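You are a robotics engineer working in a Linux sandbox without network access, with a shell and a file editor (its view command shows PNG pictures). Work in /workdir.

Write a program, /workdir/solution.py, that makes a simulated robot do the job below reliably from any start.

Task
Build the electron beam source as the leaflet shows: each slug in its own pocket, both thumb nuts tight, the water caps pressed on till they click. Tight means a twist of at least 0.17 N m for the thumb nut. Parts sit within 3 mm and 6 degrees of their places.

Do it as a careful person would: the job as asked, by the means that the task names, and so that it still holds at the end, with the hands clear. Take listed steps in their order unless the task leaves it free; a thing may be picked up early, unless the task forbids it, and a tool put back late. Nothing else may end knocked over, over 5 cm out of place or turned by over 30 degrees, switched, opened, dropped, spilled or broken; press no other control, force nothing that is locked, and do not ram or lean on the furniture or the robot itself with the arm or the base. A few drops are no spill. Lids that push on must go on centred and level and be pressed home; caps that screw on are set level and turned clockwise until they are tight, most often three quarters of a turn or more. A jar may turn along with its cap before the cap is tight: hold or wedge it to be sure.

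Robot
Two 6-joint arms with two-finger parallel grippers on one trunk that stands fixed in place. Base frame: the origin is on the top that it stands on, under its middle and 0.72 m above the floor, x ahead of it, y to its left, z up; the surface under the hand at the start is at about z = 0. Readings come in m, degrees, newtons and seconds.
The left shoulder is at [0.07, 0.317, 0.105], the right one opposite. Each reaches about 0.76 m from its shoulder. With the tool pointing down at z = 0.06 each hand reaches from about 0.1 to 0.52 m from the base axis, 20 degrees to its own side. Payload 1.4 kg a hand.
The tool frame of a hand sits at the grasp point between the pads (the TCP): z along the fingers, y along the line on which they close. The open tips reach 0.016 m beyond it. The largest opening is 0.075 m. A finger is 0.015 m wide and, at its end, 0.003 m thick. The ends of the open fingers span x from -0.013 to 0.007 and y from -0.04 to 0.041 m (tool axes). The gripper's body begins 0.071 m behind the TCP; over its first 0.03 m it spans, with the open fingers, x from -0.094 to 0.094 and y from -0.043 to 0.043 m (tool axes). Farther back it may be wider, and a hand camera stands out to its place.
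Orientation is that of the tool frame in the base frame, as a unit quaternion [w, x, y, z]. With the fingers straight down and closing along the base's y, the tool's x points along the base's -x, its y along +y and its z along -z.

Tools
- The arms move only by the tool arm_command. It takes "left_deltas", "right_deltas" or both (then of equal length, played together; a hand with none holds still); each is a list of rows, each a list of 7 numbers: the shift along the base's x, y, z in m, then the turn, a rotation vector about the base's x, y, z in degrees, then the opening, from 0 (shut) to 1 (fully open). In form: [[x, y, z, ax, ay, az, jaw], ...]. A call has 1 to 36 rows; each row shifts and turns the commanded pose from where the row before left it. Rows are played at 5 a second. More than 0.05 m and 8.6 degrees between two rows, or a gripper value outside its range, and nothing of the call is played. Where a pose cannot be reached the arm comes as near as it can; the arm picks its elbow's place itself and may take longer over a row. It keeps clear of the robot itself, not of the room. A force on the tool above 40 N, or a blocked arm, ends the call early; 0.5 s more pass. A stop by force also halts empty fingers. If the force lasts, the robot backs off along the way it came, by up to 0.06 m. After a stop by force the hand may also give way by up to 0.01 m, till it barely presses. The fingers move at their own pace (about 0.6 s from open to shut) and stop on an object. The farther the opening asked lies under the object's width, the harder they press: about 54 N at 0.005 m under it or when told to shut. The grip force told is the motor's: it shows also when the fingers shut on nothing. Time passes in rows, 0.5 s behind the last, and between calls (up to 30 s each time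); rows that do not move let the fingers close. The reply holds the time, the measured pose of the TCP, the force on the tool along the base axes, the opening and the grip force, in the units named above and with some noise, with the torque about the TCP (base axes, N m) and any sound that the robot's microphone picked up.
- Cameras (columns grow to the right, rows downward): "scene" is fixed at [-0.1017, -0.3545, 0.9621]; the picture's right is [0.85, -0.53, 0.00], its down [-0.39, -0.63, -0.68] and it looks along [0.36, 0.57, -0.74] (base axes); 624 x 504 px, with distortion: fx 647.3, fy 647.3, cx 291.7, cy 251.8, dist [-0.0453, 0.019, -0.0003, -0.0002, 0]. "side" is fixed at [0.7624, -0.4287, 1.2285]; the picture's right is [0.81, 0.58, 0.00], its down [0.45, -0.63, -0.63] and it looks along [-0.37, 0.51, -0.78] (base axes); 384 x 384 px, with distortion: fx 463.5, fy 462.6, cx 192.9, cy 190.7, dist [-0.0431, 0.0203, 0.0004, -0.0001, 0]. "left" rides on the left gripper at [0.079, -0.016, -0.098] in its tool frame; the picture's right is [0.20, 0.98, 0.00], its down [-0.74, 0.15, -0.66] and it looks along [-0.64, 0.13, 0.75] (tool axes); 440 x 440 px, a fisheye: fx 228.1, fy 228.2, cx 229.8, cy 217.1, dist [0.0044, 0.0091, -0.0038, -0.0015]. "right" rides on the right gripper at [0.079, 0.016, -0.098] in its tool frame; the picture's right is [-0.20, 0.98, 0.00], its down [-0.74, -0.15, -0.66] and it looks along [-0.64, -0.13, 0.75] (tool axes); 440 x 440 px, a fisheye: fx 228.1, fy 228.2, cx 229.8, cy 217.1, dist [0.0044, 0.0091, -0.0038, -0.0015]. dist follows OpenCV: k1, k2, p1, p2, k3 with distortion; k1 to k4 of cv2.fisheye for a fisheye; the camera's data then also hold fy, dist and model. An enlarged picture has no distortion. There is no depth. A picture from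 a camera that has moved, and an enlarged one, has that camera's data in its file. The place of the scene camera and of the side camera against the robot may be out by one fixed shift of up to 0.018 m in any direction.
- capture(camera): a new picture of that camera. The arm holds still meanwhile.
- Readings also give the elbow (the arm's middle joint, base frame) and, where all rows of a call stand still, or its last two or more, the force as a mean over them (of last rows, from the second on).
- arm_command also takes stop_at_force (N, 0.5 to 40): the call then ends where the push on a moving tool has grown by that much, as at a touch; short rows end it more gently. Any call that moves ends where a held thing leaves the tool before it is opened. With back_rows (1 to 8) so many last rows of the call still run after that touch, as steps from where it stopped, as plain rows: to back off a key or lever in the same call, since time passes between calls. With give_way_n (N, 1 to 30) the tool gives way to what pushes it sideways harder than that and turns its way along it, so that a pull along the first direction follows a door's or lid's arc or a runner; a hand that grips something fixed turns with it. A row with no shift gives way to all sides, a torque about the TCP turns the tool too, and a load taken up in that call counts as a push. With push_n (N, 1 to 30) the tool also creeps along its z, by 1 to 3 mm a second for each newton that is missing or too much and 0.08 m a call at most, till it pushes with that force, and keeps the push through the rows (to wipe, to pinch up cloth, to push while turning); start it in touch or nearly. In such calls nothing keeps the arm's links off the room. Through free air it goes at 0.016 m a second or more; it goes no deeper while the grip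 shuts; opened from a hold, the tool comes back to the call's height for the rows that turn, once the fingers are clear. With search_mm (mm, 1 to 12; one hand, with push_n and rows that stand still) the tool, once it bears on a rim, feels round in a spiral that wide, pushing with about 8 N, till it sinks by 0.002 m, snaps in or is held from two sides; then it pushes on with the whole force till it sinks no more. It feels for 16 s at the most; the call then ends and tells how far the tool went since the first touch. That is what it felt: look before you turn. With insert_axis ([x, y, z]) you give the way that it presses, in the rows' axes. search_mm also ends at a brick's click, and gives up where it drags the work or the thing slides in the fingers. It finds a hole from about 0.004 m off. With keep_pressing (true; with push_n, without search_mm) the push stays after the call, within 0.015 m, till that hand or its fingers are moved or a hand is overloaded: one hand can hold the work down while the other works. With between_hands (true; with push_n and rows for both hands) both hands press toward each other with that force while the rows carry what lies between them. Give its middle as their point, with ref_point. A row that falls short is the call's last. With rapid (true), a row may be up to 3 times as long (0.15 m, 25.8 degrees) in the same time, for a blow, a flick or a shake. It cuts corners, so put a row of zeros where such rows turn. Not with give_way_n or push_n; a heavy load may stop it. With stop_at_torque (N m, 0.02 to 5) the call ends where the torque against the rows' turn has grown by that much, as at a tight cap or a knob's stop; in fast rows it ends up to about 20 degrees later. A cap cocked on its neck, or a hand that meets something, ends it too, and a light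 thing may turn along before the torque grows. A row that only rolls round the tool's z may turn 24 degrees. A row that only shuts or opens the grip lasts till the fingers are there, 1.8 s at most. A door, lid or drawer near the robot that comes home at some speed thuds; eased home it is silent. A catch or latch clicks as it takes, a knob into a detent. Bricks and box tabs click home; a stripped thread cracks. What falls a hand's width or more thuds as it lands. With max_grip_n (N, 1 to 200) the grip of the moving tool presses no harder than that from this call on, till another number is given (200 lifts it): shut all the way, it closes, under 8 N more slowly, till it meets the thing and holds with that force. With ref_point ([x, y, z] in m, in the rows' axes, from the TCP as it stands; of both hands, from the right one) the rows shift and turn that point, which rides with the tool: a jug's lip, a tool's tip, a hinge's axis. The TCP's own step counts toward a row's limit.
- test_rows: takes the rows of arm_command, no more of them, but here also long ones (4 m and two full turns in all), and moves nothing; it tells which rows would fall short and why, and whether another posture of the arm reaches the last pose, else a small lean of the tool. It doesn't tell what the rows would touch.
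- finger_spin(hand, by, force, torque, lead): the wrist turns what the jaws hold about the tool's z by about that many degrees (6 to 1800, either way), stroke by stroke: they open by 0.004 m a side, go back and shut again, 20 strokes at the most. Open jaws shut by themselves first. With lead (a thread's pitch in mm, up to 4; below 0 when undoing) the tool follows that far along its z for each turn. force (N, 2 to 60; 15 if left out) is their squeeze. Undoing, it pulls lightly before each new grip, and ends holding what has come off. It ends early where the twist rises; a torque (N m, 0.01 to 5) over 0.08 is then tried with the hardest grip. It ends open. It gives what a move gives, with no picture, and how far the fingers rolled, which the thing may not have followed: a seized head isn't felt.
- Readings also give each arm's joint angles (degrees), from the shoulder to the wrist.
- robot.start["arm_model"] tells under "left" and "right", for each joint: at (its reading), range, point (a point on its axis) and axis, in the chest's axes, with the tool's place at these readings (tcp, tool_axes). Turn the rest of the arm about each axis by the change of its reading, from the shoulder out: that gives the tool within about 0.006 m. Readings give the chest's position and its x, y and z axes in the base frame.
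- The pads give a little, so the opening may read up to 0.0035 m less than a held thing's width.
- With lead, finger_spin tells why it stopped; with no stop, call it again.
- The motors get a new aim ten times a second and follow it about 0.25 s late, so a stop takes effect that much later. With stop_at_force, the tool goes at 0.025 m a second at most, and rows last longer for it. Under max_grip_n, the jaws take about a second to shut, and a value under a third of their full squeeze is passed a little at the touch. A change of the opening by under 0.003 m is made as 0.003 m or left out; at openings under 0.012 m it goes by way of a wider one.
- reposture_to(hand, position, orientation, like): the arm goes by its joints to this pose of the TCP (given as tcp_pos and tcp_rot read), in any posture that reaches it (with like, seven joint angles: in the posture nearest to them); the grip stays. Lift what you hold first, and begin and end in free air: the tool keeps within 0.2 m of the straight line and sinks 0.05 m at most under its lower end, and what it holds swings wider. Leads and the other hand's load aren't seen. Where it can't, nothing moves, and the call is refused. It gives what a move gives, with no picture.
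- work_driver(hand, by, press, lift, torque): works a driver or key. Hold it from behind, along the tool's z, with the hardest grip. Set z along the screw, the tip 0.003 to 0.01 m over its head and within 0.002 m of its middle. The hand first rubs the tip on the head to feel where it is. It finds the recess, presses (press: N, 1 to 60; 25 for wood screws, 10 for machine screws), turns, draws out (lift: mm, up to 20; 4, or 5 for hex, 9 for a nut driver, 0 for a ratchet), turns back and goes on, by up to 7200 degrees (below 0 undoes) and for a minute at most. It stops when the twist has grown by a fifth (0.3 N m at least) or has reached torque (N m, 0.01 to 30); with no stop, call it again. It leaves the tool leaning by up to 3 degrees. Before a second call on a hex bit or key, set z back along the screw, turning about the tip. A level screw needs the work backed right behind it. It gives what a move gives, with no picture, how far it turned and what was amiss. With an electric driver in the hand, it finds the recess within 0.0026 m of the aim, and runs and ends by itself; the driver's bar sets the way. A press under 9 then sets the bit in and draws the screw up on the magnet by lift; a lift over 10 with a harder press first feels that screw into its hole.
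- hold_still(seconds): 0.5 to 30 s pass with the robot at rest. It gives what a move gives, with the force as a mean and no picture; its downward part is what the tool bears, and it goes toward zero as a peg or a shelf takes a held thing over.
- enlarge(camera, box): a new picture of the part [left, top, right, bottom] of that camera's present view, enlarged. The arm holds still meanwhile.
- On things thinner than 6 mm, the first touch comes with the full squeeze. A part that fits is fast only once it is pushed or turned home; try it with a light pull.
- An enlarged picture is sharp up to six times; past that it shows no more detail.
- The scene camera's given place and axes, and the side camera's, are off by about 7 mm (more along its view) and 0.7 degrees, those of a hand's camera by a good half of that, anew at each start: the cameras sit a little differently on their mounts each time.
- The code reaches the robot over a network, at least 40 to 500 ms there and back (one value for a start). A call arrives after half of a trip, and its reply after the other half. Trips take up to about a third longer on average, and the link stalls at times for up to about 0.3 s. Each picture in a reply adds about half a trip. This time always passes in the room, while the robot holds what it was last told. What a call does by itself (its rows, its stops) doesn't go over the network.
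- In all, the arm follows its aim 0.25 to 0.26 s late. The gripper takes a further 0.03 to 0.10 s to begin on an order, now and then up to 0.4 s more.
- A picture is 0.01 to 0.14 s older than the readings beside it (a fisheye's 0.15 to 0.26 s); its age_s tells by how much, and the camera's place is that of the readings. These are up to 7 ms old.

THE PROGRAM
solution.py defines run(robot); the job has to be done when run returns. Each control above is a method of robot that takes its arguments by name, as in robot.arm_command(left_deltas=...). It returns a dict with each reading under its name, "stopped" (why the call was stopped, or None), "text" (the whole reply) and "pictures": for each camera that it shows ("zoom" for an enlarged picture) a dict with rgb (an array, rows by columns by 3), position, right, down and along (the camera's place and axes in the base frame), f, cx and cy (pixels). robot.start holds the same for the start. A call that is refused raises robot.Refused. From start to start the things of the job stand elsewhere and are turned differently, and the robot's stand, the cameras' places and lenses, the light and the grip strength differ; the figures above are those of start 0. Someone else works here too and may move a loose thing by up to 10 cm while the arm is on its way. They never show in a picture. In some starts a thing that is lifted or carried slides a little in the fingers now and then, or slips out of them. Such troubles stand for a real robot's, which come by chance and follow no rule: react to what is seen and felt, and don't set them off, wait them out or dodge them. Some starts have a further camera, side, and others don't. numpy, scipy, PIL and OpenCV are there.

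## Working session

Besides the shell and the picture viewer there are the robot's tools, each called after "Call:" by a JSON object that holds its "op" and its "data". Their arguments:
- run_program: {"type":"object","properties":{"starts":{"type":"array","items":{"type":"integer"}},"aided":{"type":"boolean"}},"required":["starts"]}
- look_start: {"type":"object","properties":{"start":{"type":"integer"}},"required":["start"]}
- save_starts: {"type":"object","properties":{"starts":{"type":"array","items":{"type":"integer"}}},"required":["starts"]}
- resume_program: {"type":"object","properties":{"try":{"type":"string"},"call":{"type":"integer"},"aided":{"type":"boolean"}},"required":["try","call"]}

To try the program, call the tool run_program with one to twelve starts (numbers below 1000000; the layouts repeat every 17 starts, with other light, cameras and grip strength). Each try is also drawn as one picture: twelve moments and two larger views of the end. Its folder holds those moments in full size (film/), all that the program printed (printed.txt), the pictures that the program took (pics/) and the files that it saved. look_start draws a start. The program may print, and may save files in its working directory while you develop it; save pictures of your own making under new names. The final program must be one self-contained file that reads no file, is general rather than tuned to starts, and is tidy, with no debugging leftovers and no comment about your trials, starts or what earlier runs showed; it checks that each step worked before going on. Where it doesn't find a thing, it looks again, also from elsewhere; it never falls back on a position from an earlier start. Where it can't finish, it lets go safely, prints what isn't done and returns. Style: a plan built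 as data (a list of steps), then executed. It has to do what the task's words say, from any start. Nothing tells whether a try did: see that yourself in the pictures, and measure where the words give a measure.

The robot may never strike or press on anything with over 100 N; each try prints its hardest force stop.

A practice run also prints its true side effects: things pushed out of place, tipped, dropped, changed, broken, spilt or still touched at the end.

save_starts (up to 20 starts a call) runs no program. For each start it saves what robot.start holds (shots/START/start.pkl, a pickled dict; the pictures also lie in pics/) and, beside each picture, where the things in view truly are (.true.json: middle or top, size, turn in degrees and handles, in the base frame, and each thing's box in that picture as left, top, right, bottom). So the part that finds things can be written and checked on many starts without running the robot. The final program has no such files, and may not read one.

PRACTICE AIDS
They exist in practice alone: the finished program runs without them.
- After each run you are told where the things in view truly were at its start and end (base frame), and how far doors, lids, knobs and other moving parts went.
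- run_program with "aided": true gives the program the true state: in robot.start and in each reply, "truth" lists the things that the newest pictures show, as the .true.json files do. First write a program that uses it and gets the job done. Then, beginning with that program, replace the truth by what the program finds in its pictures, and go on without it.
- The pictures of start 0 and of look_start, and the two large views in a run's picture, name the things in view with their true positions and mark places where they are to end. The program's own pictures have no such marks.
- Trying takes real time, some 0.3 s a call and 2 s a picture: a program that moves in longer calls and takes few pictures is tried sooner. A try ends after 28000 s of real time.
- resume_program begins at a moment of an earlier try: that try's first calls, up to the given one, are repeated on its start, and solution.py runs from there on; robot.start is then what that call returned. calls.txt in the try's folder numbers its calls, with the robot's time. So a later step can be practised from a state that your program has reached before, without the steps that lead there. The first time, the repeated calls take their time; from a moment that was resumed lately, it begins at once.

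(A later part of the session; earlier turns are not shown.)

View /workdir/pics/a.png

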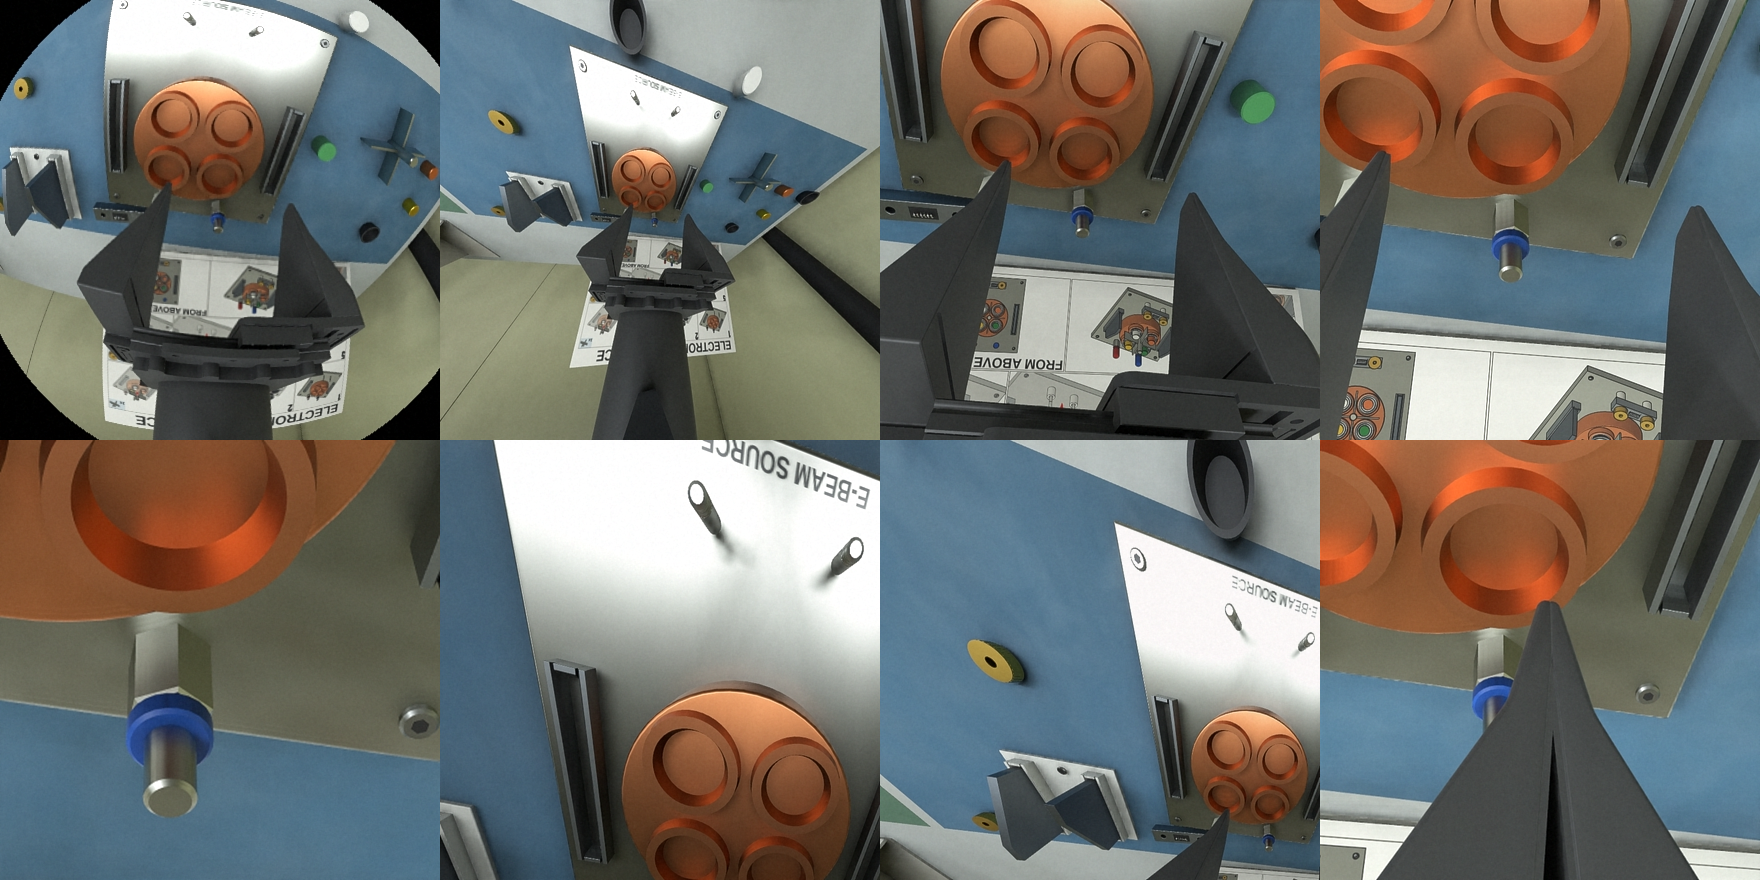

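```bash
cd /workdir; cat > solution.py <<'EOF'
import numpy as np, cv2, time, pickle, os, sys
from scipy.spatial.transform import Rotation as Rot
def run(robot):
    def show(tag,r):
        print(tag,r['time'],r['left_tcp_pos'],r['left_tcp_rot'],r['left_joint angles'],r['left_contact_force'],r['stopped'])
    r=robot.arm_command(left_deltas=[[0.02,-0.019,0.0,0,0,0,1]]*10); show('mv',r)
    for i in range(5):
        r=robot.arm_command(left_deltas=[[0.0,0,0.0,0,0,0,1]]); show('zero',r)
    for ax in range(3):
        for sg,n in ((1,8),(-1,12),(1,4)):
            for i in range(n):
                d=[0,0,0,0,0,0,1]; d[ax]=sg*0.0007
                r=robot.arm_command(left_deltas=[d]); show(f'ax{ax} {sg}',r)
    r=robot.hold_still(seconds=2); show('hold',r)
    for ax in range(3):
        for sg in (1,-1,-1,1):
            d=[0,0,0,0,0,0,1]; d[ax]=sg*0.01
            r=robot.arm_command(left_deltas=[d]*3); show(f'big ax{ax} {sg}',r)
            r=robot.hold_still(seconds=0.5); show('hold',r)
EOF
```

```text
(no output)
```

Call:
{"op": "run_program", "data": {"starts": [0]}}

```text
start 0: the program ran to its end; ended at 112 s after 103 calls; force stops 0; side effects: none; picture: runs/004_start0/film.png
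truly, at the start (base frame, m): crucible liner middle [0.452, 0.61, 0.009], turned -100.0 degrees; copper slug middle [0.315, 0.649, 0.012], turned -141.0 degrees; crucible liner middle [0.199, 0.286, 0.009], turned 119.0 degrees; alumina slug middle [0.203, 0.439, 0.012], turned -143.0 degrees; crucible liner middle [0.066, 0.688, 0.009], turned 26.0 degrees; nitride slug middle [0.385, 0.663, 0.012], turned 68.0 degrees; crucible liner middle [0.318, 0.732, 0.009], turned -101.0 degrees; chromia slug middle [0.343, 0.458, 0.012], turned -47.0 degrees; divider cross middle [0.309, 0.556, 0.026], turned 11.0 degrees; pole piece middle [0.455, 0.145, 0.038], turned -90.0 degrees; pole piece middle [0.455, 0.075, 0.038], turned 90.0 degrees; ceramic insulator middle [0.305, -0.021, 0.009], turned -143.0 degrees; ceramic insulator middle [0.389, -0.108, 0.009], turned 91.0 degrees; emitter block middle [0.485, 0.235, 0.007], turned -86.0 degrees; thumb nut middle [0.507, -0.015, 0.007], turned 11.0 degrees; thumb nut middle [0.317, 0.106, 0.007], turned -125.0 degrees
truly, at the end (base frame, m): crucible liner middle [0.452, 0.61, 0.009], turned -100.0 degrees; copper slug middle [0.315, 0.649, 0.012], turned -141.0 degrees; crucible liner middle [0.199, 0.286, 0.009], turned 119.0 degrees; alumina slug middle [0.203, 0.439, 0.012], turned -143.0 degrees; crucible liner middle [0.066, 0.688, 0.009], turned 26.0 degrees; nitride slug middle [0.385, 0.663, 0.012], turned 68.0 degrees; crucible liner middle [0.318, 0.732, 0.009], turned -101.0 degrees; chromia slug middle [0.343, 0.458, 0.012], turned -47.0 degrees; divider cross middle [0.309, 0.556, 0.026], turned 11.0 degrees; pole piece middle [0.455, 0.145, 0.038], turned -90.0 degrees; pole piece middle [0.455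, 0.075, 0.038], turned 90.0 degrees; ceramic insulator middle [0.305, -0.021, 0.009], turned -143.0 degrees; ceramic insulator middle [0.389, -0.108, 0.009], turned 91.0 degrees; emitter block middle [0.485, 0.235, 0.007], turned -86.0 degrees; thumb nut middle [0.507, -0.015, 0.007], turned 11.0 degrees; thumb nut middle [0.317, 0.106, 0.007], turned -125.0 degrees
4] [2.5, 0.1, -0.1] None
hold 88.3 [0.3285, 0.3483, 0.1316] [-0.004, -0.004, 1.0, 0.0] [-8.8, 10.1, 0.0, 92.2, 78.3, 90.1, -8.3] [1.4, 1.0, 0.6] None
big ax0 1 89.6 [0.358, 0.3497, 0.1325] [0.0, -0.001, 1.0, 0.001] [-8.2, 16.2, 0.0, 84.3, 79.4, 90.1, -8.1] [-2.0, 0.2, -1.6] None
hold 90.9 [0.3582, 0.3497, 0.1325] [0.001, -0.001, 1.0, 0.001] [-8.2, 16.2, 0.0, 84.3, 79.4, 90.1, -8.1] [-1.3, 0.5, -0.4] None
big ax1 1 92.3 [0.3586, 0.3774, 0.1333] [-0.001, -0.004, 1.0, 0.002] [-12.7, 17.6, 0.0, 82.4, 80.0, 90.2, -12.3] [-1.4, -0.8, -1.1] None
hold 93.6 [0.3587, 0.3774, 0.1333] [0.0, -0.004, 1.0, 0.002] [-12.7, 17.5, 0.0, 82.4, 80.0, 90.2, -12.3] [-1.7, -0.7, -0.1] None
big ax1 -1 95.0 [0.3579, 0.3473, 0.1319] [-0.004, 0.0, 1.0, 0.001] [-7.8, 16.6, 0.0, 84.1, 79.8, 90.1, -7.8] [2.1, 1.0, 1.0] None
hold 96.2 [0.358, 0.3474, 0.1318] [-0.004, 0.0, 1.0, 0.001] [-7.8, 16.6, 0.0, 84.1, 79.8, 90.1, -7.8] [1.7, 0.8, 0.8] None
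big ax1 -1 97.6 [0.359, 0.3174, 0.1313] [-0.003, -0.001, 1.0, 0.001] [-2.9, 16.1, 0.0, 84.8, 79.5, 90.1, -2.8] [1.6, 0.0, 1.1] None
hold 98.9 [0.3589, 0.3172, 0.1312] [-0.003, -0.001, 1.0, 0.001] [-2.9, 16.1, 0.0, 84.8, 79.5, 90.1, -2.8] [1.7, 0.2, 0.6] None
big ax1 1 100.3 [0.3581, 0.3477, 0.1323] [-0.001, -0.003, 1.0, 0.001] [-8.0, 16.4, 0.0, 84.2, 79.6, 90.2, -7.6] [-1.9, -1.2, -1.0] None
hold 101.6 [0.3582, 0.3477, 0.1322] [-0.001, -0.003, 1.0, 0.001] [-8.0, 16.4, 0.0, 84.2, 79.6, 90.2, -7.6] [-1.1, -0.1, -0.8] None
big ax2 1 102.9 [0.359, 0.3481, 0.161] [0.0, -0.003, 1.0, 0.002] [-8.0, 17.1, 0.0, 76.6, 86.3, 90.2, -7.5] [-1.6, -1.0, -1.2] None
hold 104.2 [0.359, 0.3481, 0.161] [0.0, -0.003, 1.0, 0.002] [-8.0, 17.1, 0.0, 76.6, 86.2, 90.2, -7.5] [-1.9, -0.3, -0.9] None
big ax2 -1 105.6 [0.3595, 0.3475, 0.1321] [-0.004, -0.003, 1.0, 0.001] [-7.8, 16.9, 0.0, 83.6, 80.0, 90.2, -7.5] [1.2, 0.9, 0.5] None
hold 106.8 [0.3594, 0.3475, 0.1321] [-0.004, -0.003, 1.0, 0.001] [-7.8, 16.9, 0.0, 83.6, 80.0, 90.2, -7.5] [1.5, 0.7, 0.3] None
big ax2 -1 108.2 [0.3591, 0.3472, 0.1031] [-0.004, -0.002, 1.0, 0.001] [-7.8, 16.8, 0.0, 90.3, 73.3, 90.2, -7.6] [1.0, 0.3, 0.9] None
hold 109.5 [0.3591, 0.3472, 0.1031] [-0.004, -0.002, 1.0, 0.001] [-7.8, 16.8, 0.0, 90.3, 73.3, 90.2, -7.6] [0.9, -0.1, 1.5] None
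big ax2 1 110.9 [0.3591, 0.3484, 0.1316] [-0.002, -0.003, 1.0, 0.001] [-8.0, 16.6, 0.0, 84.0, 79.5, 90.2, -7.6] [-0.6, -0.5, -0.6] None
hold 112.2 [0.3593, 0.3484, 0.1315] [-0.002, -0.003, 1.0, 0.001] [-8.0, 16.6, 0.0, 84.0, 79.5, 90.2, -7.6] [0.1, -0.3, 0.0] None
```

```bash
cd /workdir; cat runs/004_start0/printed.txt
```

```text
mv 2.7 [0.3602, 0.3509, 0.1308] [0.0, 0.0, 1.0, 0.001] [-8.4, 16.7, 0.0, 84.1, 79.2, 90.1, -8.3] [-2.0, -0.3, -0.7] None
zero 3.6 [0.3605, 0.3507, 0.1308] [0.001, 0.0, 1.0, 0.001] [-8.3, 16.7, 0.0, 84.1, 79.1, 90.1, -8.3] [-1.3, -0.2, -0.9] None
zero 4.6 [0.3605, 0.3507, 0.1308] [0.001, 0.0, 1.0, 0.001] [-8.3, 16.7, 0.0, 84.1, 79.1, 90.1, -8.3] [-2.0, -0.2, 0.1] None
zero 5.6 [0.3605, 0.3507, 0.1308] [0.001, 0.0, 1.0, 0.001] [-8.3, 16.7, 0.0, 84.1, 79.1, 90.1, -8.3] [-1.7, -0.4, -1.0] None
zero 6.6 [0.3605, 0.3507, 0.1308] [0.001, 0.0, 1.0, 0.001] [-8.3, 16.7, 0.0, 84.1, 79.1, 90.1, -8.3] [-1.2, -0.2, 0.1] None
zero 7.5 [0.3605, 0.3507, 0.1308] [0.001, 0.0, 1.0, 0.001] [-8.3, 16.7, 0.0, 84.1, 79.1, 90.1, -8.3] [-1.5, -0.1, -0.6] None
ax0 1 8.5 [0.3605, 0.3507, 0.1308] [0.001, 0.0, 1.0, 0.001] [-8.3, 16.7, 0.0, 84.1, 79.1, 90.1, -8.3] [-1.6, 0.9, 0.1] None
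ax0 1 9.4 [0.3611, 0.3501, 0.1306] [0.0, 0.0, 1.0, 0.001] [-8.2, 16.9, 0.0, 83.9, 79.2, 90.1, -8.2] [-1.8, 1.1, -1.0] None
ax0 1 10.4 [0.3617, 0.3496, 0.1318] [0.001, -0.001, 1.0, 0.001] [-8.1, 17.0, 0.0, 83.5, 79.4, 90.1, -8.1] [-2.3, 0.2, -0.6] None
ax0 1 11.4 [0.3627, 0.3491, 0.1318] [0.001, -0.001, 1.0, 0.001] [-8.0, 17.2, 0.0, 83.2, 79.5, 90.1, -8.0] [-1.7, -0.7, -0.7] None
ax0 1 12.4 [0.3634, 0.3485, 0.1319] [0.001, -0.001, 1.0, 0.001] [-7.9, 17.3, 0.0, 83.0, 79.6, 90.1, -7.9] [-1.9, -0.5, -0.6] None
ax0 1 13.4 [0.3641, 0.349, 0.1328] [0.0, -0.001, 1.0, 0.001] [-8.0, 17.6, 0.0, 82.4, 80.0, 90.1, -7.9] [-1.0, 0.8, -0.1] None
ax0 1 14.4 [0.3647, 0.3484, 0.1331] [0.0, -0.001, 1.0, 0.001] [-7.9, 17.7, 0.0, 82.2, 80.1, 90.1, -7.8] [-1.3, 0.7, -1.1] None
ax0 1 15.3 [0.3651, 0.348, 0.1325] [0.0, 0.0, 1.0, 0.001] [-7.8, 17.8, 0.0, 82.2, 80.0, 90.1, -7.7] [-1.4, -0.2, 0.8] None
ax0 -1 16.3 [0.3641, 0.3482, 0.1323] [-0.002, -0.001, 1.0, 0.001] [-7.8, 17.7, 0.0, 82.4, 80.0, 90.1, -7.8] [0.3, 0.6, -0.6] None
ax0 -1 17.3 [0.364, 0.3487, 0.1323] [-0.002, -0.002, 1.0, 0.001] [-7.9, 17.7, 0.0, 82.4, 80.0, 90.1, -7.8] [0.8, 0.3, 0.5] None
ax0 -1 18.3 [0.3625, 0.3487, 0.1315] [-0.003, -0.002, 1.0, 0.0] [-7.9, 17.6, 0.0, 82.8, 80.0, 90.1, -7.8] [1.2, 0.0, 0.3] None
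ax0 -1 19.2 [0.362, 0.3482, 0.1322] [-0.003, -0.001, 1.0, 0.001] [-7.9, 17.4, 0.0, 82.9, 80.0, 90.1, -7.7] [1.5, 0.3, 1.2] None
ax0 -1 20.2 [0.362, 0.3482, 0.1321] [-0.003, -0.001, 1.0, 0.001] [-7.9, 17.4, 0.0, 82.9, 80.0, 90.1, -7.8] [2.2, 0.6, 0.3] None
ax0 -1 21.1 [0.3607, 0.3482, 0.1328] [-0.003, -0.002, 1.0, 0.001] [-7.9, 17.1, 0.0, 83.2, 80.0, 90.1, -7.8] [1.8, 0.5, 0.2] None
ax0 -1 22.1 [0.3588, 0.3481, 0.1321] [-0.004, -0.002, 1.0, 0.0] [-8.0, 16.8, 0.0, 83.7, 80.0, 90.1, -7.8] [1.5, -0.2, 0.6] None
ax0 -1 23.1 [0.3587, 0.3481, 0.1321] [-0.004, -0.002, 1.0, 0.0] [-8.0, 16.8, 0.0, 83.7, 80.0, 90.1, -7.8] [2.0, 0.1, 1.1] None
ax0 -1 24.1 [0.3583, 0.3484, 0.1317] [-0.004, -0.002, 1.0, 0.0] [-8.0, 16.7, 0.0, 83.9, 79.9, 90.1, -7.8] [1.3, 0.8, 1.1] None
ax0 -1 25.0 [0.3575, 0.3483, 0.132] [-0.004, -0.003, 1.0, 0.0] [-8.0, 16.5, 0.0, 84.0, 79.9, 90.1, -7.8] [2.2, -0.3, 0.8] None
ax0 -1 26.0 [0.3567, 0.3483, 0.1315] [-0.004, -0.003, 1.0, 0.0] [-8.1, 16.3, 0.0, 84.5, 79.7, 90.1, -7.8] [1.7, -0.7, 1.2] None
ax0 -1 27.0 [0.3557, 0.3483, 0.1313] [-0.004, -0.003, 1.0, 0.0] [-8.1, 16.1, 0.0, 84.8, 79.5, 90.1, -7.8] [1.2, 0.2, 0.6] None
ax0 1 28.0 [0.3557, 0.3479, 0.1314] [-0.004, -0.002, 1.0, 0.0] [-8.0, 16.2, 0.0, 84.8, 79.6, 90.1, -7.8] [0.8, -1.1, -0.3] None
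ax0 1 28.9 [0.3562, 0.3482, 0.1317] [-0.004, -0.003, 1.0, 0.0] [-8.0, 16.2, 0.0, 84.7, 79.6, 90.1, -7.8] [-0.9, 0.0, -0.8] None
ax0 1 29.9 [0.3571, 0.3486, 0.1321] [-0.002, -0.003, 1.0, 0.001] [-8.1, 16.2, 0.0, 84.4, 79.6, 90.1, -7.8] [-1.8, -1.0, -1.3] None
ax0 1 30.9 [0.3582, 0.3487, 0.1323] [-0.002, -0.003, 1.0, 0.001] [-8.1, 16.3, 0.0, 84.2, 79.6, 90.1, -7.8] [-1.5, -1.5, 0.0] None
ax1 1 31.9 [0.358, 0.3494, 0.1323] [-0.002, -0.004, 1.0, 0.001] [-8.2, 16.4, 0.0, 84.2, 79.6, 90.1, -7.8] [0.1, -1.6, -1.3] None
ax1 1 32.9 [0.3586, 0.3494, 0.1314] [-0.003, -0.004, 1.0, 0.001] [-8.2, 16.6, 0.0, 84.1, 79.6, 90.1, -7.8] [-1.3, -0.1, -1.4] None
ax1 1 33.9 [0.3583, 0.3501, 0.1313] [-0.003, -0.004, 1.0, 0.001] [-8.3, 16.6, 0.0, 84.1, 79.6, 90.1, -7.9] [-0.9, 0.0, 0.1] None
ax1 1 34.8 [0.3585, 0.3507, 0.1322] [-0.002, -0.004, 1.0, 0.001] [-8.4, 16.6, 0.0, 84.0, 79.6, 90.1, -8.0] [-0.9, -1.1, -0.6] None
ax1 1 35.8 [0.3587, 0.3515, 0.1322] [-0.002, -0.004, 1.0, 0.001] [-8.5, 16.6, 0.0, 83.9, 79.6, 90.1, -8.1] [-1.9, -0.7, -0.5] None
ax1 1 36.8 [0.3587, 0.3515, 0.1322] [-0.002, -0.004, 1.0, 0.001] [-8.5, 16.6, 0.0, 83.9, 79.6, 90.1, -8.1] [-0.9, 0.4, -0.4] None
ax1 1 37.7 [0.358, 0.3527, 0.1313] [-0.002, -0.004, 1.0, 0.001] [-8.8, 16.6, 0.0, 84.1, 79.5, 90.1, -8.3] [-0.1, -0.6, 0.4] None
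ax1 1 38.7 [0.3586, 0.3534, 0.1321] [-0.001, -0.004, 1.0, 0.001] [-8.9, 16.6, 0.0, 83.9, 79.6, 90.1, -8.4] [-1.2, -0.9, -0.1] None
ax1 -1 39.7 [0.3591, 0.3531, 0.1322] [-0.001, -0.004, 1.0, 0.001] [-8.8, 16.7, 0.0, 83.8, 79.6, 90.1, -8.4] [-1.8, 0.0, -1.3] None
ax1 -1 40.6 [0.3591, 0.3527, 0.1323] [-0.001, -0.003, 1.0, 0.001] [-8.7, 16.6, 0.0, 83.8, 79.6, 90.1, -8.4] [0.6, -0.4, 1.4] None
ax1 -1 41.6 [0.3591, 0.3518, 0.1322] [-0.001, -0.002, 1.0, 0.001] [-8.6, 16.7, 0.0, 83.8, 79.6, 90.1, -8.4] [-1.8, 0.9, -0.3] None
ax1 -1 42.6 [0.358, 0.351, 0.1308] [-0.003, -0.001, 1.0, 0.0] [-8.5, 16.6, 0.0, 84.3, 79.5, 90.1, -8.3] [0.9, 0.7, -0.2] None
ax1 -1 43.5 [0.3579, 0.351, 0.1308] [-0.003, -0.001, 1.0, 0.0] [-8.5, 16.6, 0.0, 84.3, 79.5, 90.1, -8.3] [1.7, 0.6, 0.5] None
ax1 -1 44.5 [0.3579, 0.351, 0.1308] [-0.003, -0.001, 1.0, 0.0] [-8.5, 16.6, 0.0, 84.3, 79.5, 90.1, -8.3] [2.0, 0.2, 0.1] None
ax1 -1 45.5 [0.3579, 0.351, 0.1308] [-0.003, -0.001, 1.0, 0.0] [-8.5, 16.6, 0.0, 84.3, 79.5, 90.1, -8.3] [1.1, 0.0, 0.7] None
ax1 -1 46.5 [0.3582, 0.3491, 0.1307] [-0.003, -0.001, 1.0, 0.0] [-8.1, 16.6, 0.0, 84.2, 79.6, 90.1, -8.0] [0.5, -0.3, 0.0] None
ax1 -1 47.4 [0.3583, 0.3486, 0.1307] [-0.003, -0.001, 1.0, 0.0] [-8.0, 16.6, 0.0, 84.2, 79.6, 90.1, -8.0] [1.6, -0.7, 0.0] None
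ax1 -1 48.4 [0.3584, 0.3477, 0.1309] [-0.003, 0.0, 1.0, 0.0] [-7.9, 16.6, 0.0, 84.2, 79.6, 90.1, -7.8] [2.0, 0.3, 0.1] None
ax1 -1 49.3 [0.3585, 0.3471, 0.131] [-0.003, 0.0, 1.0, 0.0] [-7.8, 16.6, 0.0, 84.2, 79.6, 90.1, -7.8] [1.7, 1.5, 0.6] None
ax1 -1 50.3 [0.3584, 0.3462, 0.131] [-0.003, 0.0, 1.0, 0.0] [-7.6, 16.6, 0.0, 84.2, 79.6, 90.1, -7.6] [1.3, 1.3, 0.6] None
ax1 1 51.3 [0.3583, 0.3467, 0.1311] [-0.003, -0.001, 1.0, 0.0] [-7.7, 16.6, 0.0, 84.3, 79.6, 90.1, -7.6] [2.1, 0.2, 0.0] None
ax1 1 52.2 [0.3582, 0.347, 0.131] [-0.003, -0.001, 1.0, 0.0] [-7.8, 16.6, 0.0, 84.2, 79.6, 90.1, -7.6] [1.2, 0.7, 0.2] None
ax1 1 53.2 [0.3581, 0.3473, 0.131] [-0.003, -0.002, 1.0, 0.0] [-7.8, 16.6, 0.0, 84.2, 79.6, 90.1, -7.6] [1.2, -0.2, -0.1] None
ax1 1 54.2 [0.3584, 0.3483, 0.1308] [-0.003, -0.003, 1.0, 0.0] [-8.0, 16.6, 0.0, 84.2, 79.6, 90.1, -7.7] [-0.4, 0.0, -0.3] None
ax2 1 55.1 [0.3589, 0.3486, 0.1322] [-0.002, -0.004, 1.0, 0.001] [-8.1, 16.6, 0.0, 83.9, 79.7, 90.1, -7.7] [0.9, 0.1, -1.2] None
ax2 1 56.1 [0.3587, 0.3478, 0.1325] [-0.003, -0.003, 1.0, 0.001] [-8.0, 16.6, 0.0, 83.8, 79.9, 90.1, -7.7] [0.2, 1.0, -0.5] None
ax2 1 57.1 [0.3582, 0.348, 0.1336] [-0.003, -0.002, 1.0, 0.001] [-7.9, 16.6, 0.0, 83.7, 80.1, 90.1, -7.7] [-1.0, -0.3, -1.5] None
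ax2 1 58.1 [0.3583, 0.3478, 0.1338] [-0.003, -0.002, 1.0, 0.001] [-7.9, 16.5, 0.0, 83.7, 80.1, 90.1, -7.7] [0.1, -0.8, -0.4] None
ax2 1 59.0 [0.3586, 0.348, 0.1345] [-0.002, -0.003, 1.0, 0.001] [-8.0, 16.6, 0.0, 83.4, 80.2, 90.1, -7.7] [-0.1, 0.0, -1.6] None
ax2 1 60.0 [0.3589, 0.3483, 0.1357] [-0.001, -0.003, 1.0, 0.001] [-8.0, 16.6, 0.0, 83.1, 80.4, 90.1, -7.7] [-0.6, 0.3, -0.5] None
ax2 1 61.0 [0.3588, 0.3476, 0.136] [-0.002, -0.002, 1.0, 0.001] [-7.9, 16.6, 0.0, 83.1, 80.5, 90.1, -7.7] [0.7, 0.1, -1.2] None
ax2 1 61.9 [0.3592, 0.348, 0.1364] [-0.001, -0.002, 1.0, 0.001] [-7.9, 16.6, 0.0, 83.0, 80.5, 90.1, -7.7] [0.3, 0.0, -0.8] None
ax2 -1 62.9 [0.3594, 0.3482, 0.137] [0.0, -0.003, 1.0, 0.001] [-8.0, 16.6, 0.0, 82.8, 80.6, 90.1, -7.7] [-0.4, -0.6, -0.7] None
ax2 -1 63.9 [0.3596, 0.3483, 0.137] [0.0, -0.003, 1.0, 0.001] [-8.0, 16.6, 0.0, 82.7, 80.6, 90.1, -7.7] [-1.8, -0.4, -0.5] None
ax2 -1 64.8 [0.3596, 0.3483, 0.137] [0.0, -0.003, 1.0, 0.001] [-8.0, 16.6, 0.0, 82.7, 80.6, 90.1, -7.7] [-1.9, -0.8, -0.4] None
ax2 -1 65.8 [0.359, 0.3485, 0.1362] [-0.002, -0.003, 1.0, 0.001] [-8.0, 16.6, 0.0, 83.0, 80.6, 90.1, -7.7] [0.7, -0.7, 1.2] None
ax2 -1 66.8 [0.3588, 0.3481, 0.1354] [-0.003, -0.003, 1.0, 0.001] [-8.0, 16.6, 0.0, 83.1, 80.5, 90.1, -7.7] [0.4, 0.3, 0.5] None
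ax2 -1 67.7 [0.3588, 0.3476, 0.1338] [-0.003, -0.002, 1.0, 0.001] [-7.9, 16.7, 0.0, 83.4, 80.2, 90.1, -7.7] [-0.3, -0.2, 0.0] None
ax2 -1 68.7 [0.3587, 0.3474, 0.1336] [-0.003, -0.001, 1.0, 0.001] [-7.8, 16.7, 0.0, 83.5, 80.1, 90.1, -7.7] [-0.8, 0.4, 0.9] None
ax2 -1 69.7 [0.3588, 0.347, 0.1321] [-0.003, -0.001, 1.0, 0.001] [-7.8, 16.6, 0.0, 83.8, 79.8, 90.1, -7.7] [0.3, 0.1, 0.2] None
ax2 -1 70.6 [0.3586, 0.3475, 0.1306] [-0.004, -0.002, 1.0, 0.0] [-7.8, 16.6, 0.0, 84.2, 79.5, 90.1, -7.7] [1.0, 0.1, 0.0] None
ax2 -1 71.6 [0.3577, 0.3475, 0.1302] [-0.004, -0.002, 1.0, 0.0] [-7.9, 16.6, 0.0, 84.5, 79.5, 90.1, -7.7] [1.6, -0.4, 0.5] None
ax2 -1 72.6 [0.3577, 0.3475, 0.1302] [-0.004, -0.002, 1.0, 0.0] [-7.9, 16.6, 0.0, 84.5, 79.5, 90.1, -7.7] [0.7, 0.3, 0.6] None
ax2 -1 73.5 [0.3573, 0.3475, 0.1286] [-0.004, -0.002, 1.0, 0.0] [-7.9, 16.4, 0.0, 85.1, 79.0, 90.1, -7.7] [2.3, 0.6, -0.2] None
ax2 1 74.5 [0.3578, 0.3479, 0.1291] [-0.004, -0.003, 1.0, 0.0] [-8.0, 16.4, 0.0, 84.9, 79.1, 90.1, -7.7] [-1.2, 0.3, -0.3] None
ax2 1 75.5 [0.3579, 0.3483, 0.1295] [-0.003, -0.003, 1.0, 0.001] [-8.0, 16.4, 0.0, 84.7, 79.1, 90.1, -7.7] [-0.4, -0.1, -1.5] None
ax2 1 76.5 [0.3583, 0.3484, 0.1305] [-0.002, -0.003, 1.0, 0.001] [-8.0, 16.4, 0.0, 84.5, 79.2, 90.1, -7.7] [-0.6, -0.2, -0.7] None
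ax2 1 77.4 [0.3588, 0.3487, 0.1319] [-0.001, -0.002, 1.0, 0.001] [-8.0, 16.5, 0.0, 84.1, 79.5, 90.1, -7.7] [-1.5, -0.5, -0.9] None
hold 80.2 [0.3589, 0.3487, 0.132] [-0.001, -0.002, 1.0, 0.001] [-8.0, 16.5, 0.0, 84.1, 79.5, 90.1, -7.7] [-0.8, -0.4, 0.1] None
big ax0 1 81.6 [0.3873, 0.3486, 0.1334] [0.0, 0.0, 1.0, 0.001] [-7.4, 23.1, 0.0, 74.8, 82.1, 90.1, -7.4] [-1.8, 0.0, -1.3] None
hold 82.8 [0.3874, 0.3486, 0.1334] [0.001, 0.0, 1.0, 0.001] [-7.4, 23.1, 0.0, 74.8, 82.1, 90.1, -7.4] [-1.7, 0.0, -0.4] None
big ax0 -1 84.3 [0.3595, 0.3484, 0.1323] [-0.004, -0.004, 1.0, 0.0] [-8.0, 17.0, 0.0, 83.5, 80.0, 90.1, -7.6] [1.8, 0.2, 0.8] None
hold 85.6 [0.3588, 0.348, 0.1318] [-0.005, -0.004, 1.0, 0.0] [-8.0, 16.9, 0.0, 83.7, 80.0, 90.1, -7.6] [1.0, 0.3, 0.8] None
big ax0 -1 87.0 [0.3289, 0.3485, 0.1316] [-0.004, -0.004, 1.0, 0.0] [-8.8, 10.1, 0.0, 92.1, 78.2, 90.1, -8.4] [2.5, 0.1, -0.1] None
hold 88.3 [0.3285, 0.3483, 0.1316] [-0.004, -0.004, 1.0, 0.0] [-8.8, 10.1, 0.0, 92.2, 78.3, 90.1, -8.3] [1.4, 1.0, 0.6] None
big ax0 1 89.6 [0.358, 0.3497, 0.1325] [0.0, -0.001, 1.0, 0.001] [-8.2, 16.2, 0.0, 84.3, 79.4, 90.1, -8.1] [-2.0, 0.2, -1.6] None
hold 90.9 [0.3582, 0.3497, 0.1325] [0.001, -0.001, 1.0, 0.001] [-8.2, 16.2, 0.0, 84.3, 79.4, 90.1, -8.1] [-1.3, 0.5, -0.4] None
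big ax1 1 92.3 [0.3586, 0.3774, 0.1333] [-0.001, -0.004, 1.0, 0.002] [-12.7, 17.6, 0.0, 82.4, 80.0, 90.2, -12.3] [-1.4, -0.8, -1.1] None
hold 93.6 [0.3587, 0.3774, 0.1333] [0.0, -0.004, 1.0, 0.002] [-12.7, 17.5, 0.0, 82.4, 80.0, 90.2, -12.3] [-1.7, -0.7, -0.1] None
big ax1 -1 95.0 [0.3579, 0.3473, 0.1319] [-0.004, 0.0, 1.0, 0.001] [-7.8, 16.6, 0.0, 84.1, 79.8, 90.1, -7.8] [2.1, 1.0, 1.0] None
hold 96.2 [0.358, 0.3474, 0.1318] [-0.004, 0.0, 1.0, 0.001] [-7.8, 16.6, 0.0, 84.1, 79.8, 90.1, -7.8] [1.7, 0.8, 0.8] None
big ax1 -1 97.6 [0.359, 0.3174, 0.1313] [-0.003, -0.001, 1.0, 0.001] [-2.9, 16.1, 0.0, 84.8, 79.5, 90.1, -2.8] [1.6, 0.0, 1.1] None
hold 98.9 [0.3589, 0.3172, 0.1312] [-0.003, -0.001, 1.0, 0.001] [-2.9, 16.1, 0.0, 84.8, 79.5, 90.1, -2.8] [1.7, 0.2, 0.6] None
big ax1 1 100.3 [0.3581, 0.3477, 0.1323] [-0.001, -0.003, 1.0, 0.001] [-8.0, 16.4, 0.0, 84.2, 79.6, 90.2, -7.6] [-1.9, -1.2, -1.0] None
hold 101.6 [0.3582, 0.3477, 0.1322] [-0.001, -0.003, 1.0, 0.001] [-8.0, 16.4, 0.0, 84.2, 79.6, 90.2, -7.6] [-1.1, -0.1, -0.8] None
big ax2 1 102.9 [0.359, 0.3481, 0.161] [0.0, -0.003, 1.0, 0.002] [-8.0, 17.1, 0.0, 76.6, 86.3, 90.2, -7.5] [-1.6, -1.0, -1.2] None
hold 104.2 [0.359, 0.3481, 0.161] [0.0, -0.003, 1.0, 0.002] [-8.0, 17.1, 0.0, 76.6, 86.2, 90.2, -7.5] [-1.9, -0.3, -0.9] None
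big ax2 -1 105.6 [0.3595, 0.3475, 0.1321] [-0.004, -0.003, 1.0, 0.001] [-7.8, 16.9, 0.0, 83.6, 80.0, 90.2, -7.5] [1.2, 0.9, 0.5] None
hold 106.8 [0.3594, 0.3475, 0.1321] [-0.004, -0.003, 1.0, 0.001] [-7.8, 16.9, 0.0, 83.6, 80.0, 90.2, -7.5] [1.5, 0.7, 0.3] None
big ax2 -1 108.2 [0.3591, 0.3472, 0.1031] [-0.004, -0.002, 1.0, 0.001] [-7.8, 16.8, 0.0, 90.3, 73.3, 90.2, -7.6] [1.0, 0.3, 0.9] None
hold 109.5 [0.3591, 0.3472, 0.1031] [-0.004, -0.002, 1.0, 0.001] [-7.8, 16.8, 0.0, 90.3, 73.3, 90.2, -7.6] [0.9, -0.1, 1.5] None
big ax2 1 110.9 [0.3591, 0.3484, 0.1316] [-0.002, -0.003, 1.0, 0.001] [-8.0, 16.6, 0.0, 84.0, 79.5, 90.2, -7.6] [-0.6, -0.5, -0.6] None
hold 112.2 [0.3593, 0.3484, 0.1315] [-0.002, -0.003, 1.0, 0.001] [-8.0, 16.6, 0.0, 84.0, 79.5, 90.2, -7.6] [0.1, -0.3, 0.0] None
```

```bash
mkdir -p /workdir/dev; cd /workdir/dev; cat > lib0.py <<'EOF'
import numpy as np, cv2, time, pickle, os, sys
from scipy.spatial.transform import Rotation as Rot
DOWN=np.diag([-1.,1,-1])
def rv(v): return Rot.from_rotvec(np.asarray(v,float)).as_matrix()
def rvd(v): return rv(np.radians(v))
def logd(R): return np.degrees(Rot.from_matrix(R).as_rotvec())
def quat(q): return Rot.from_quat([q[1],q[2],q[3],q[0]]).as_matrix()
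def camR(p): return np.array([p['right'],p['down'],p['along']],float).T
def proj(p,X,R=None,t=None):
    R=camR(p) if R is None else R; t=np.asarray(p['position']) if t is None else t
    c=(np.asarray(X,float)-t)@R
    m=p.get('model'); fy=p.get('fy',p['f'])
    if m=='fisheye':
        r=np.hypot(c[...,0],c[...,1])+1e-12; th=np.arctan2(r,c[...,2]); k=p['dist']
        s=th*(1+k[0]*th**2+k[1]*th**4+k[2]*th**6+k[3]*th**8)/r
        x,y=c[...,0]*s,c[...,1]*s
    else:
        x,y=c[...,0]/c[...,2],c[...,1]/c[...,2]
        if m=='radial':
            k=p['dist']; r2=x*x+y*y; s=1+k[0]*r2+k[1]*r2**2+k[4]*r2**3
            x,y=x*s+2*k[2]*x*y+k[3]*(r2+2*x*x), y*s+k[2]*(r2+2*y*y)+2*k[3]*x*y
    return np.stack([p['f']*x+p['cx'],fy*y+p['cy']],-1)
class Arm:
    def __init__(s,robot,side):
        s.robot,s.side=robot,side; s.r=robot.start; s.p=s.pos(); s.R=s.rot(); s.jaw=1.0
        s.cam=robot.start['pictures'][side] if side in robot.start.get('pictures',{}) else None
        if s.cam is not None:
            s.Rc=s.rot().T@camR(s.cam); s.tc=s.rot().T@(s.cam['position']-s.pos())
    def pos(s): return np.array(s.r[s.side+'_tcp_pos'])
    def rot(s): return quat(s.r[s.side+'_tcp_rot'])
    def go(s,p=None,R=None,jaw=None,step=0.03,astep=8,**kw):
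        p=s.p if p is None else np.array(p,float); R=s.R if R is None else R; jaw=s.jaw if jaw is None else jaw
        d=p-s.p; w=logd(R@s.R.T); n=int(max(1,np.ceil(np.linalg.norm(d)/step),np.ceil(np.linalg.norm(w)/astep)))
        rows=[list(map(float,[*(d/n),*(w/n),jaw]))]*n
        for i in range(0,n,36):
            s.r=s.robot.arm_command(**{s.side+'_deltas':rows[i:i+36]},**kw)
        s.p,s.R,s.jaw=p,R,jaw
        if s.r['stopped']: print('stopped',s.r['stopped'])
        return s.r
    def zoom(s,X,margin=0):
        R=s.rot()@s.Rc; t=s.pos()+s.rot()@s.tc
        u=proj(s.cam,X,R,t); a=u.min(0)-margin; b=u.max(0)+margin
        c=(a+b)/2; h=max(b-a)/2; h=min(max(h,20),170)
        box=np.clip(np.r_[c-h,c+h],0,440)
        return s.robot.enlarge(camera=s.side,box=[int(v) for v in box])['pictures']['zoom']
    def snap(s): return s.robot.capture(camera=s.side)['pictures'][s.side]
def box(c,h): return np.array([[c[0]+a*h[0],c[1]+b*h[1],c[2]+d*h[2]] for a in(-1,1) for b in(-1,1) for d in(-1,1)])
EOF
cat > e1.py <<'EOF'
def run(robot):
    A=Arm(robot,'left'); C=np.array([0.355,0.35,0.02]); rng=np.random.default_rng(0); D=[]
    A.go([0.3,0.4,0.16],DOWN)
    poses=[]
    for yaw in (0,30,60,90,45,0,-30,-60,-90,-45):
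        for k in range(3):
            R=rvd([0,0,yaw])@rvd([rng.uniform(-20,20)*(k>0),rng.uniform(-10,35)*(k>0),0])@DOWN
            Rc=R@A.Rc; d=rng.uniform(0.2,0.27)
            look=Rc[:,2]*np.cos(0.45)-Rc[:,1]*np.sin(0.45)
            p=C-look*d-R@A.tc; p[2]=max(p[2],0.11)
            poses.append((p,R))
    for p,R in poses:
        t=robot.test_rows(left_deltas=[[*map(float,p-A.p),*map(float,logd(R@A.R.T)),1]])
        if 'would fall short' in t['text']: print(t['text']); continue
        if p[0]>0.46: print('far',p); continue
        A.go(p,R); A.r=robot.hold_still(seconds=0.5)
        z=A.zoom(box(C,[0.11,0.10,0.015])); z2=A.zoom(box(C+[0.02,0,0.01],[0.055,0.055,0.01]))
        D.append(dict(r={k:v for k,v in A.r.items() if k!='pictures'},z=z,z2=z2,cmd=(A.p,A.R)))
    pickle.dump(D,open('d.pkl','wb'))
    print(len(D))
EOF
cat lib0.py e1.py > ../solution.py
```

```text
(no output)
```

Call:
{"op": "run_program", "data": {"starts": [0]}}

```text
start 0: the program ran to its end; ended at 66 s after 91 calls; force stops 0; side effects: none; picture: runs/005_start0/film.png
truly, at the start (base frame, m): crucible liner middle [0.452, 0.61, 0.009], turned -100.0 degrees; copper slug middle [0.315, 0.649, 0.012], turned -141.0 degrees; crucible liner middle [0.199, 0.286, 0.009], turned 119.0 degrees; alumina slug middle [0.203, 0.439, 0.012], turned -143.0 degrees; crucible liner middle [0.066, 0.688, 0.009], turned 26.0 degrees; nitride slug middle [0.385, 0.663, 0.012], turned 68.0 degrees; crucible liner middle [0.318, 0.732, 0.009], turned -101.0 degrees; chromia slug middle [0.343, 0.458, 0.012], turned -47.0 degrees; divider cross middle [0.309, 0.556, 0.026], turned 11.0 degrees; pole piece middle [0.455, 0.145, 0.038], turned -90.0 degrees; pole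 piece middle [0.455, 0.075, 0.038], turned 90.0 degrees; ceramic insulator middle [0.305, -0.021, 0.009], turned -143.0 degrees; ceramic insulator middle [0.389, -0.108, 0.009], turned 91.0 degrees; emitter block middle [0.485, 0.235, 0.007], turned -86.0 degrees; thumb nut middle [0.507, -0.015, 0.007], turned 11.0 degrees; thumb nut middle [0.317, 0.106, 0.007], turned -125.0 degrees
truly, at the end (base frame, m): crucible liner middle [0.452, 0.61, 0.009], turned -100.0 degrees; copper slug middle [0.315, 0.649, 0.012], turned -141.0 degrees; crucible liner middle [0.199, 0.286, 0.009], turned 119.0 degrees; alumina slug middle [0.203, 0.439, 0.012], turned -143.0 degrees; crucible liner middle [0.066, 0.688, 0.009], turned 26.0 degrees; nitride slug middle [0.385, 0.663, 0.012], turned 68.0 degrees; crucible liner middle [0.318, 0.732, 0.009], turned -101.0 degrees; chromia slug middle [0.343, 0.458, 0.012], turned -47.0 degrees; divider cross middle [0.309, 0.556, 0.026], turned 11.0 degrees; pole piece middle [0.455, 0.145, 0.038], turned -90.0 degrees; pole piece middle [0.455, 0.075, 0.038], turned 90.0 degrees; ceramic insulator middle [0.305, -0.021, 0.009], turned -143.0 degrees; ceramic insulator middle [0.389, -0.108, 0.009], turned 91.0 degrees; emitter block middle [0.485, 0.235, 0.007], turned -86.0 degrees; thumb nut middle [0.507, -0.015, 0.007], turned 11.0 degrees; thumb nut middle [0.317, 0.106, 0.007], turned -125.0 degrees
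es with the tool turned by [4.0, -14.0, 0.0] degrees about the base axes)
left hand would fall short: row 1 (row 1: joint 4 at its end (1 is at the shoulder); short by 0.011 m and 5.0 degrees; no clear posture reaches the last pose from here; it does with the tool turned by [0.0, -15.0, 3.0] degrees about the base axes)
left hand would fall short: row 1 (row 1: joint 4 at its end (1 is at the shoulder); short by 0.04 m and 27.0 degrees; no clear posture reaches the last pose from here; it does with the tool turned by [-11.0, -11.0, 0.0] degrees about the base axes)
left hand would fall short: row 1 (row 1: joint 4 at its end (1 is at the shoulder); short by 0.015 m and 31.0 degrees; no clear posture reaches the last pose from here; it does with the tool turned by [-10.0, -10.0, 4.0] degrees about the base axes)
left hand would fall short: row 1 (row 1: joint 4 at its end (1 is at the shoulder); short by 0.022 m and 31.0 degrees; no clear posture reaches the last pose from here; it does with the tool turned by [-11.0, -11.0, 1.0] degrees about the base axes)
left hand would fall short: row 1 (row 1: joint 4 at its end (1 is at the shoulder); short by 0.073 m and 31.0 degrees; no clear posture reaches the last pose from here)
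left hand would fall short: row 1 (row 1: joint 4 at its end (1 is at the shoulder); short by 0.071 m and 29.0 degrees; no clear posture reaches the last pose from here; it does with the tool turned by [1.0, -30.0, 5.0] degrees about the base axes)
left hand would fall short: row 1 (row 1: joint 4 at its end (1 is at the shoulder); short by 0.072 m and 29.0 degrees; no clear posture reaches the last pose from here; it does with the tool turned by [11.0, -23.0, -16.0] degrees about the base axes)
left hand would fall short: row 1 (row 1: joint 4 at its end (1 is at the shoulder); short by 0.054 m and 22.0 degrees; no clear posture reaches the last pose from here; it does with the tool turned by [13.0, -25.0, -9.0] degrees about the base axes)
left hand would fall short: row 1 (row 1: joint 4 at its end (1 is at the shoulder); short by 0.013 m and 5.0 degrees; no clear posture reaches the last pose from here; it does with the tool turned by [11.0, -10.0, -4.0] degrees about the base axes)
left hand would fall short: row 1 (row 1: joint 4 at its end (1 is at the shoulder); short by 0.06 m and 23.0 degrees; no clear posture reaches the last pose from here; it does with the tool turned by [19.0, -20.0, -12.0] degrees about the base axes)
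15
```

```bash
cd /workdir; python3 -c "
import cv2,numpy as np,pickle
D=pickle.load(open('runs/005_start0/d.pkl','rb'))
ims=[d['z']['rgb'][...,::-1] for d in D]
for d in D: print(d['r']['left_tcp_pos'],d['r']['left_joint angles'],d['z']['f'],d['z2']['f'])
ims=[ims[i] for i in (0,2,4,6,8,10,12,14)]
cv2.imwrite('pics/a.png',np.vstack([np.hstack(ims[:4]),np.hstack(ims[4:8])]))
im=cv2.imread('runs/002_start0/pics/008_zoom.png'); cv2.imwrite('pics/b.png',cv2.resize(im,None,fx=2.5,fy=2.5,interpolation=cv2.INTER_CUBIC))
"
```

```text
[0.3784, 0.3539, 0.1191] [-8.5, 21.0, 0.0, 80.9, 78.2, 89.8, -8.6] 149.4 535.1
[0.3759, 0.3662, 0.1156] [-14.0, 20.7, 0.0, 82.2, 77.2, 89.9, 15.7] 102.6 389.6
[0.3657, 0.3156, 0.1597] [1.7, 16.0, 0.0, 78.3, 85.4, 106.3, 31.2] 220.6 523.9
[0.3636, 0.3754, 0.1176] [-19.1, 16.1, 0.0, 87.8, 76.2, 90.2, 40.6] 139.9 397.8
[0.3531, 0.3651, 0.1603] [-20.3, 9.6, 0.0, 86.2, 84.4, 90.1, 69.3] 250.6 567.0
[0.3646, 0.3899, 0.1222] [-25.3, 22.2, 0.0, 80.7, 86.7, 86.7, 64.7] 216.5 443.2
[0.3696, 0.3534, 0.1576] [-8.7, 20.2, 0.0, 73.3, 86.9, 90.0, -8.2] 264.3 640.1
[0.3719, 0.3441, 0.1459] [-3.7, 17.7, 0.0, 79.3, 83.1, 89.9, -33.5] 149.7 562.1
[0.3691, 0.3225, 0.1174] [5.0, 11.9, 0.0, 94.0, 69.4, 100.5, -25.7] 148.3 506.3
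[0.381, 0.3498, 0.122] [-6.0, 20.4, 0.0, 81.0, 79.5, 86.6, -35.8] 144.9 487.0
[0.3634, 0.3371, 0.1613] [0.0, 12.1, 0.0, 82.8, 84.8, 89.7, -59.7] 207.5 489.4
[0.3563, 0.3327, 0.1489] [2.1, 5.7, 0.0, 93.1, 81.4, 89.8, -87.7] 150.9 519.4
[0.3115, 0.3112, 0.1554] [16.9, -17.4, 0.0, 117.0, 66.0, 105.0, -75.2] 287.0 634.9
[0.3648, 0.343, 0.17] [-1.9, 14.6, 0.0, 77.8, 87.1, 90.2, -47.2] 225.8 544.1
[0.3277, 0.3219, 0.1602] [7.7, -7.0, 0.0, 104.7, 68.1, 100.5, -38.7] 152.1 574.1
```

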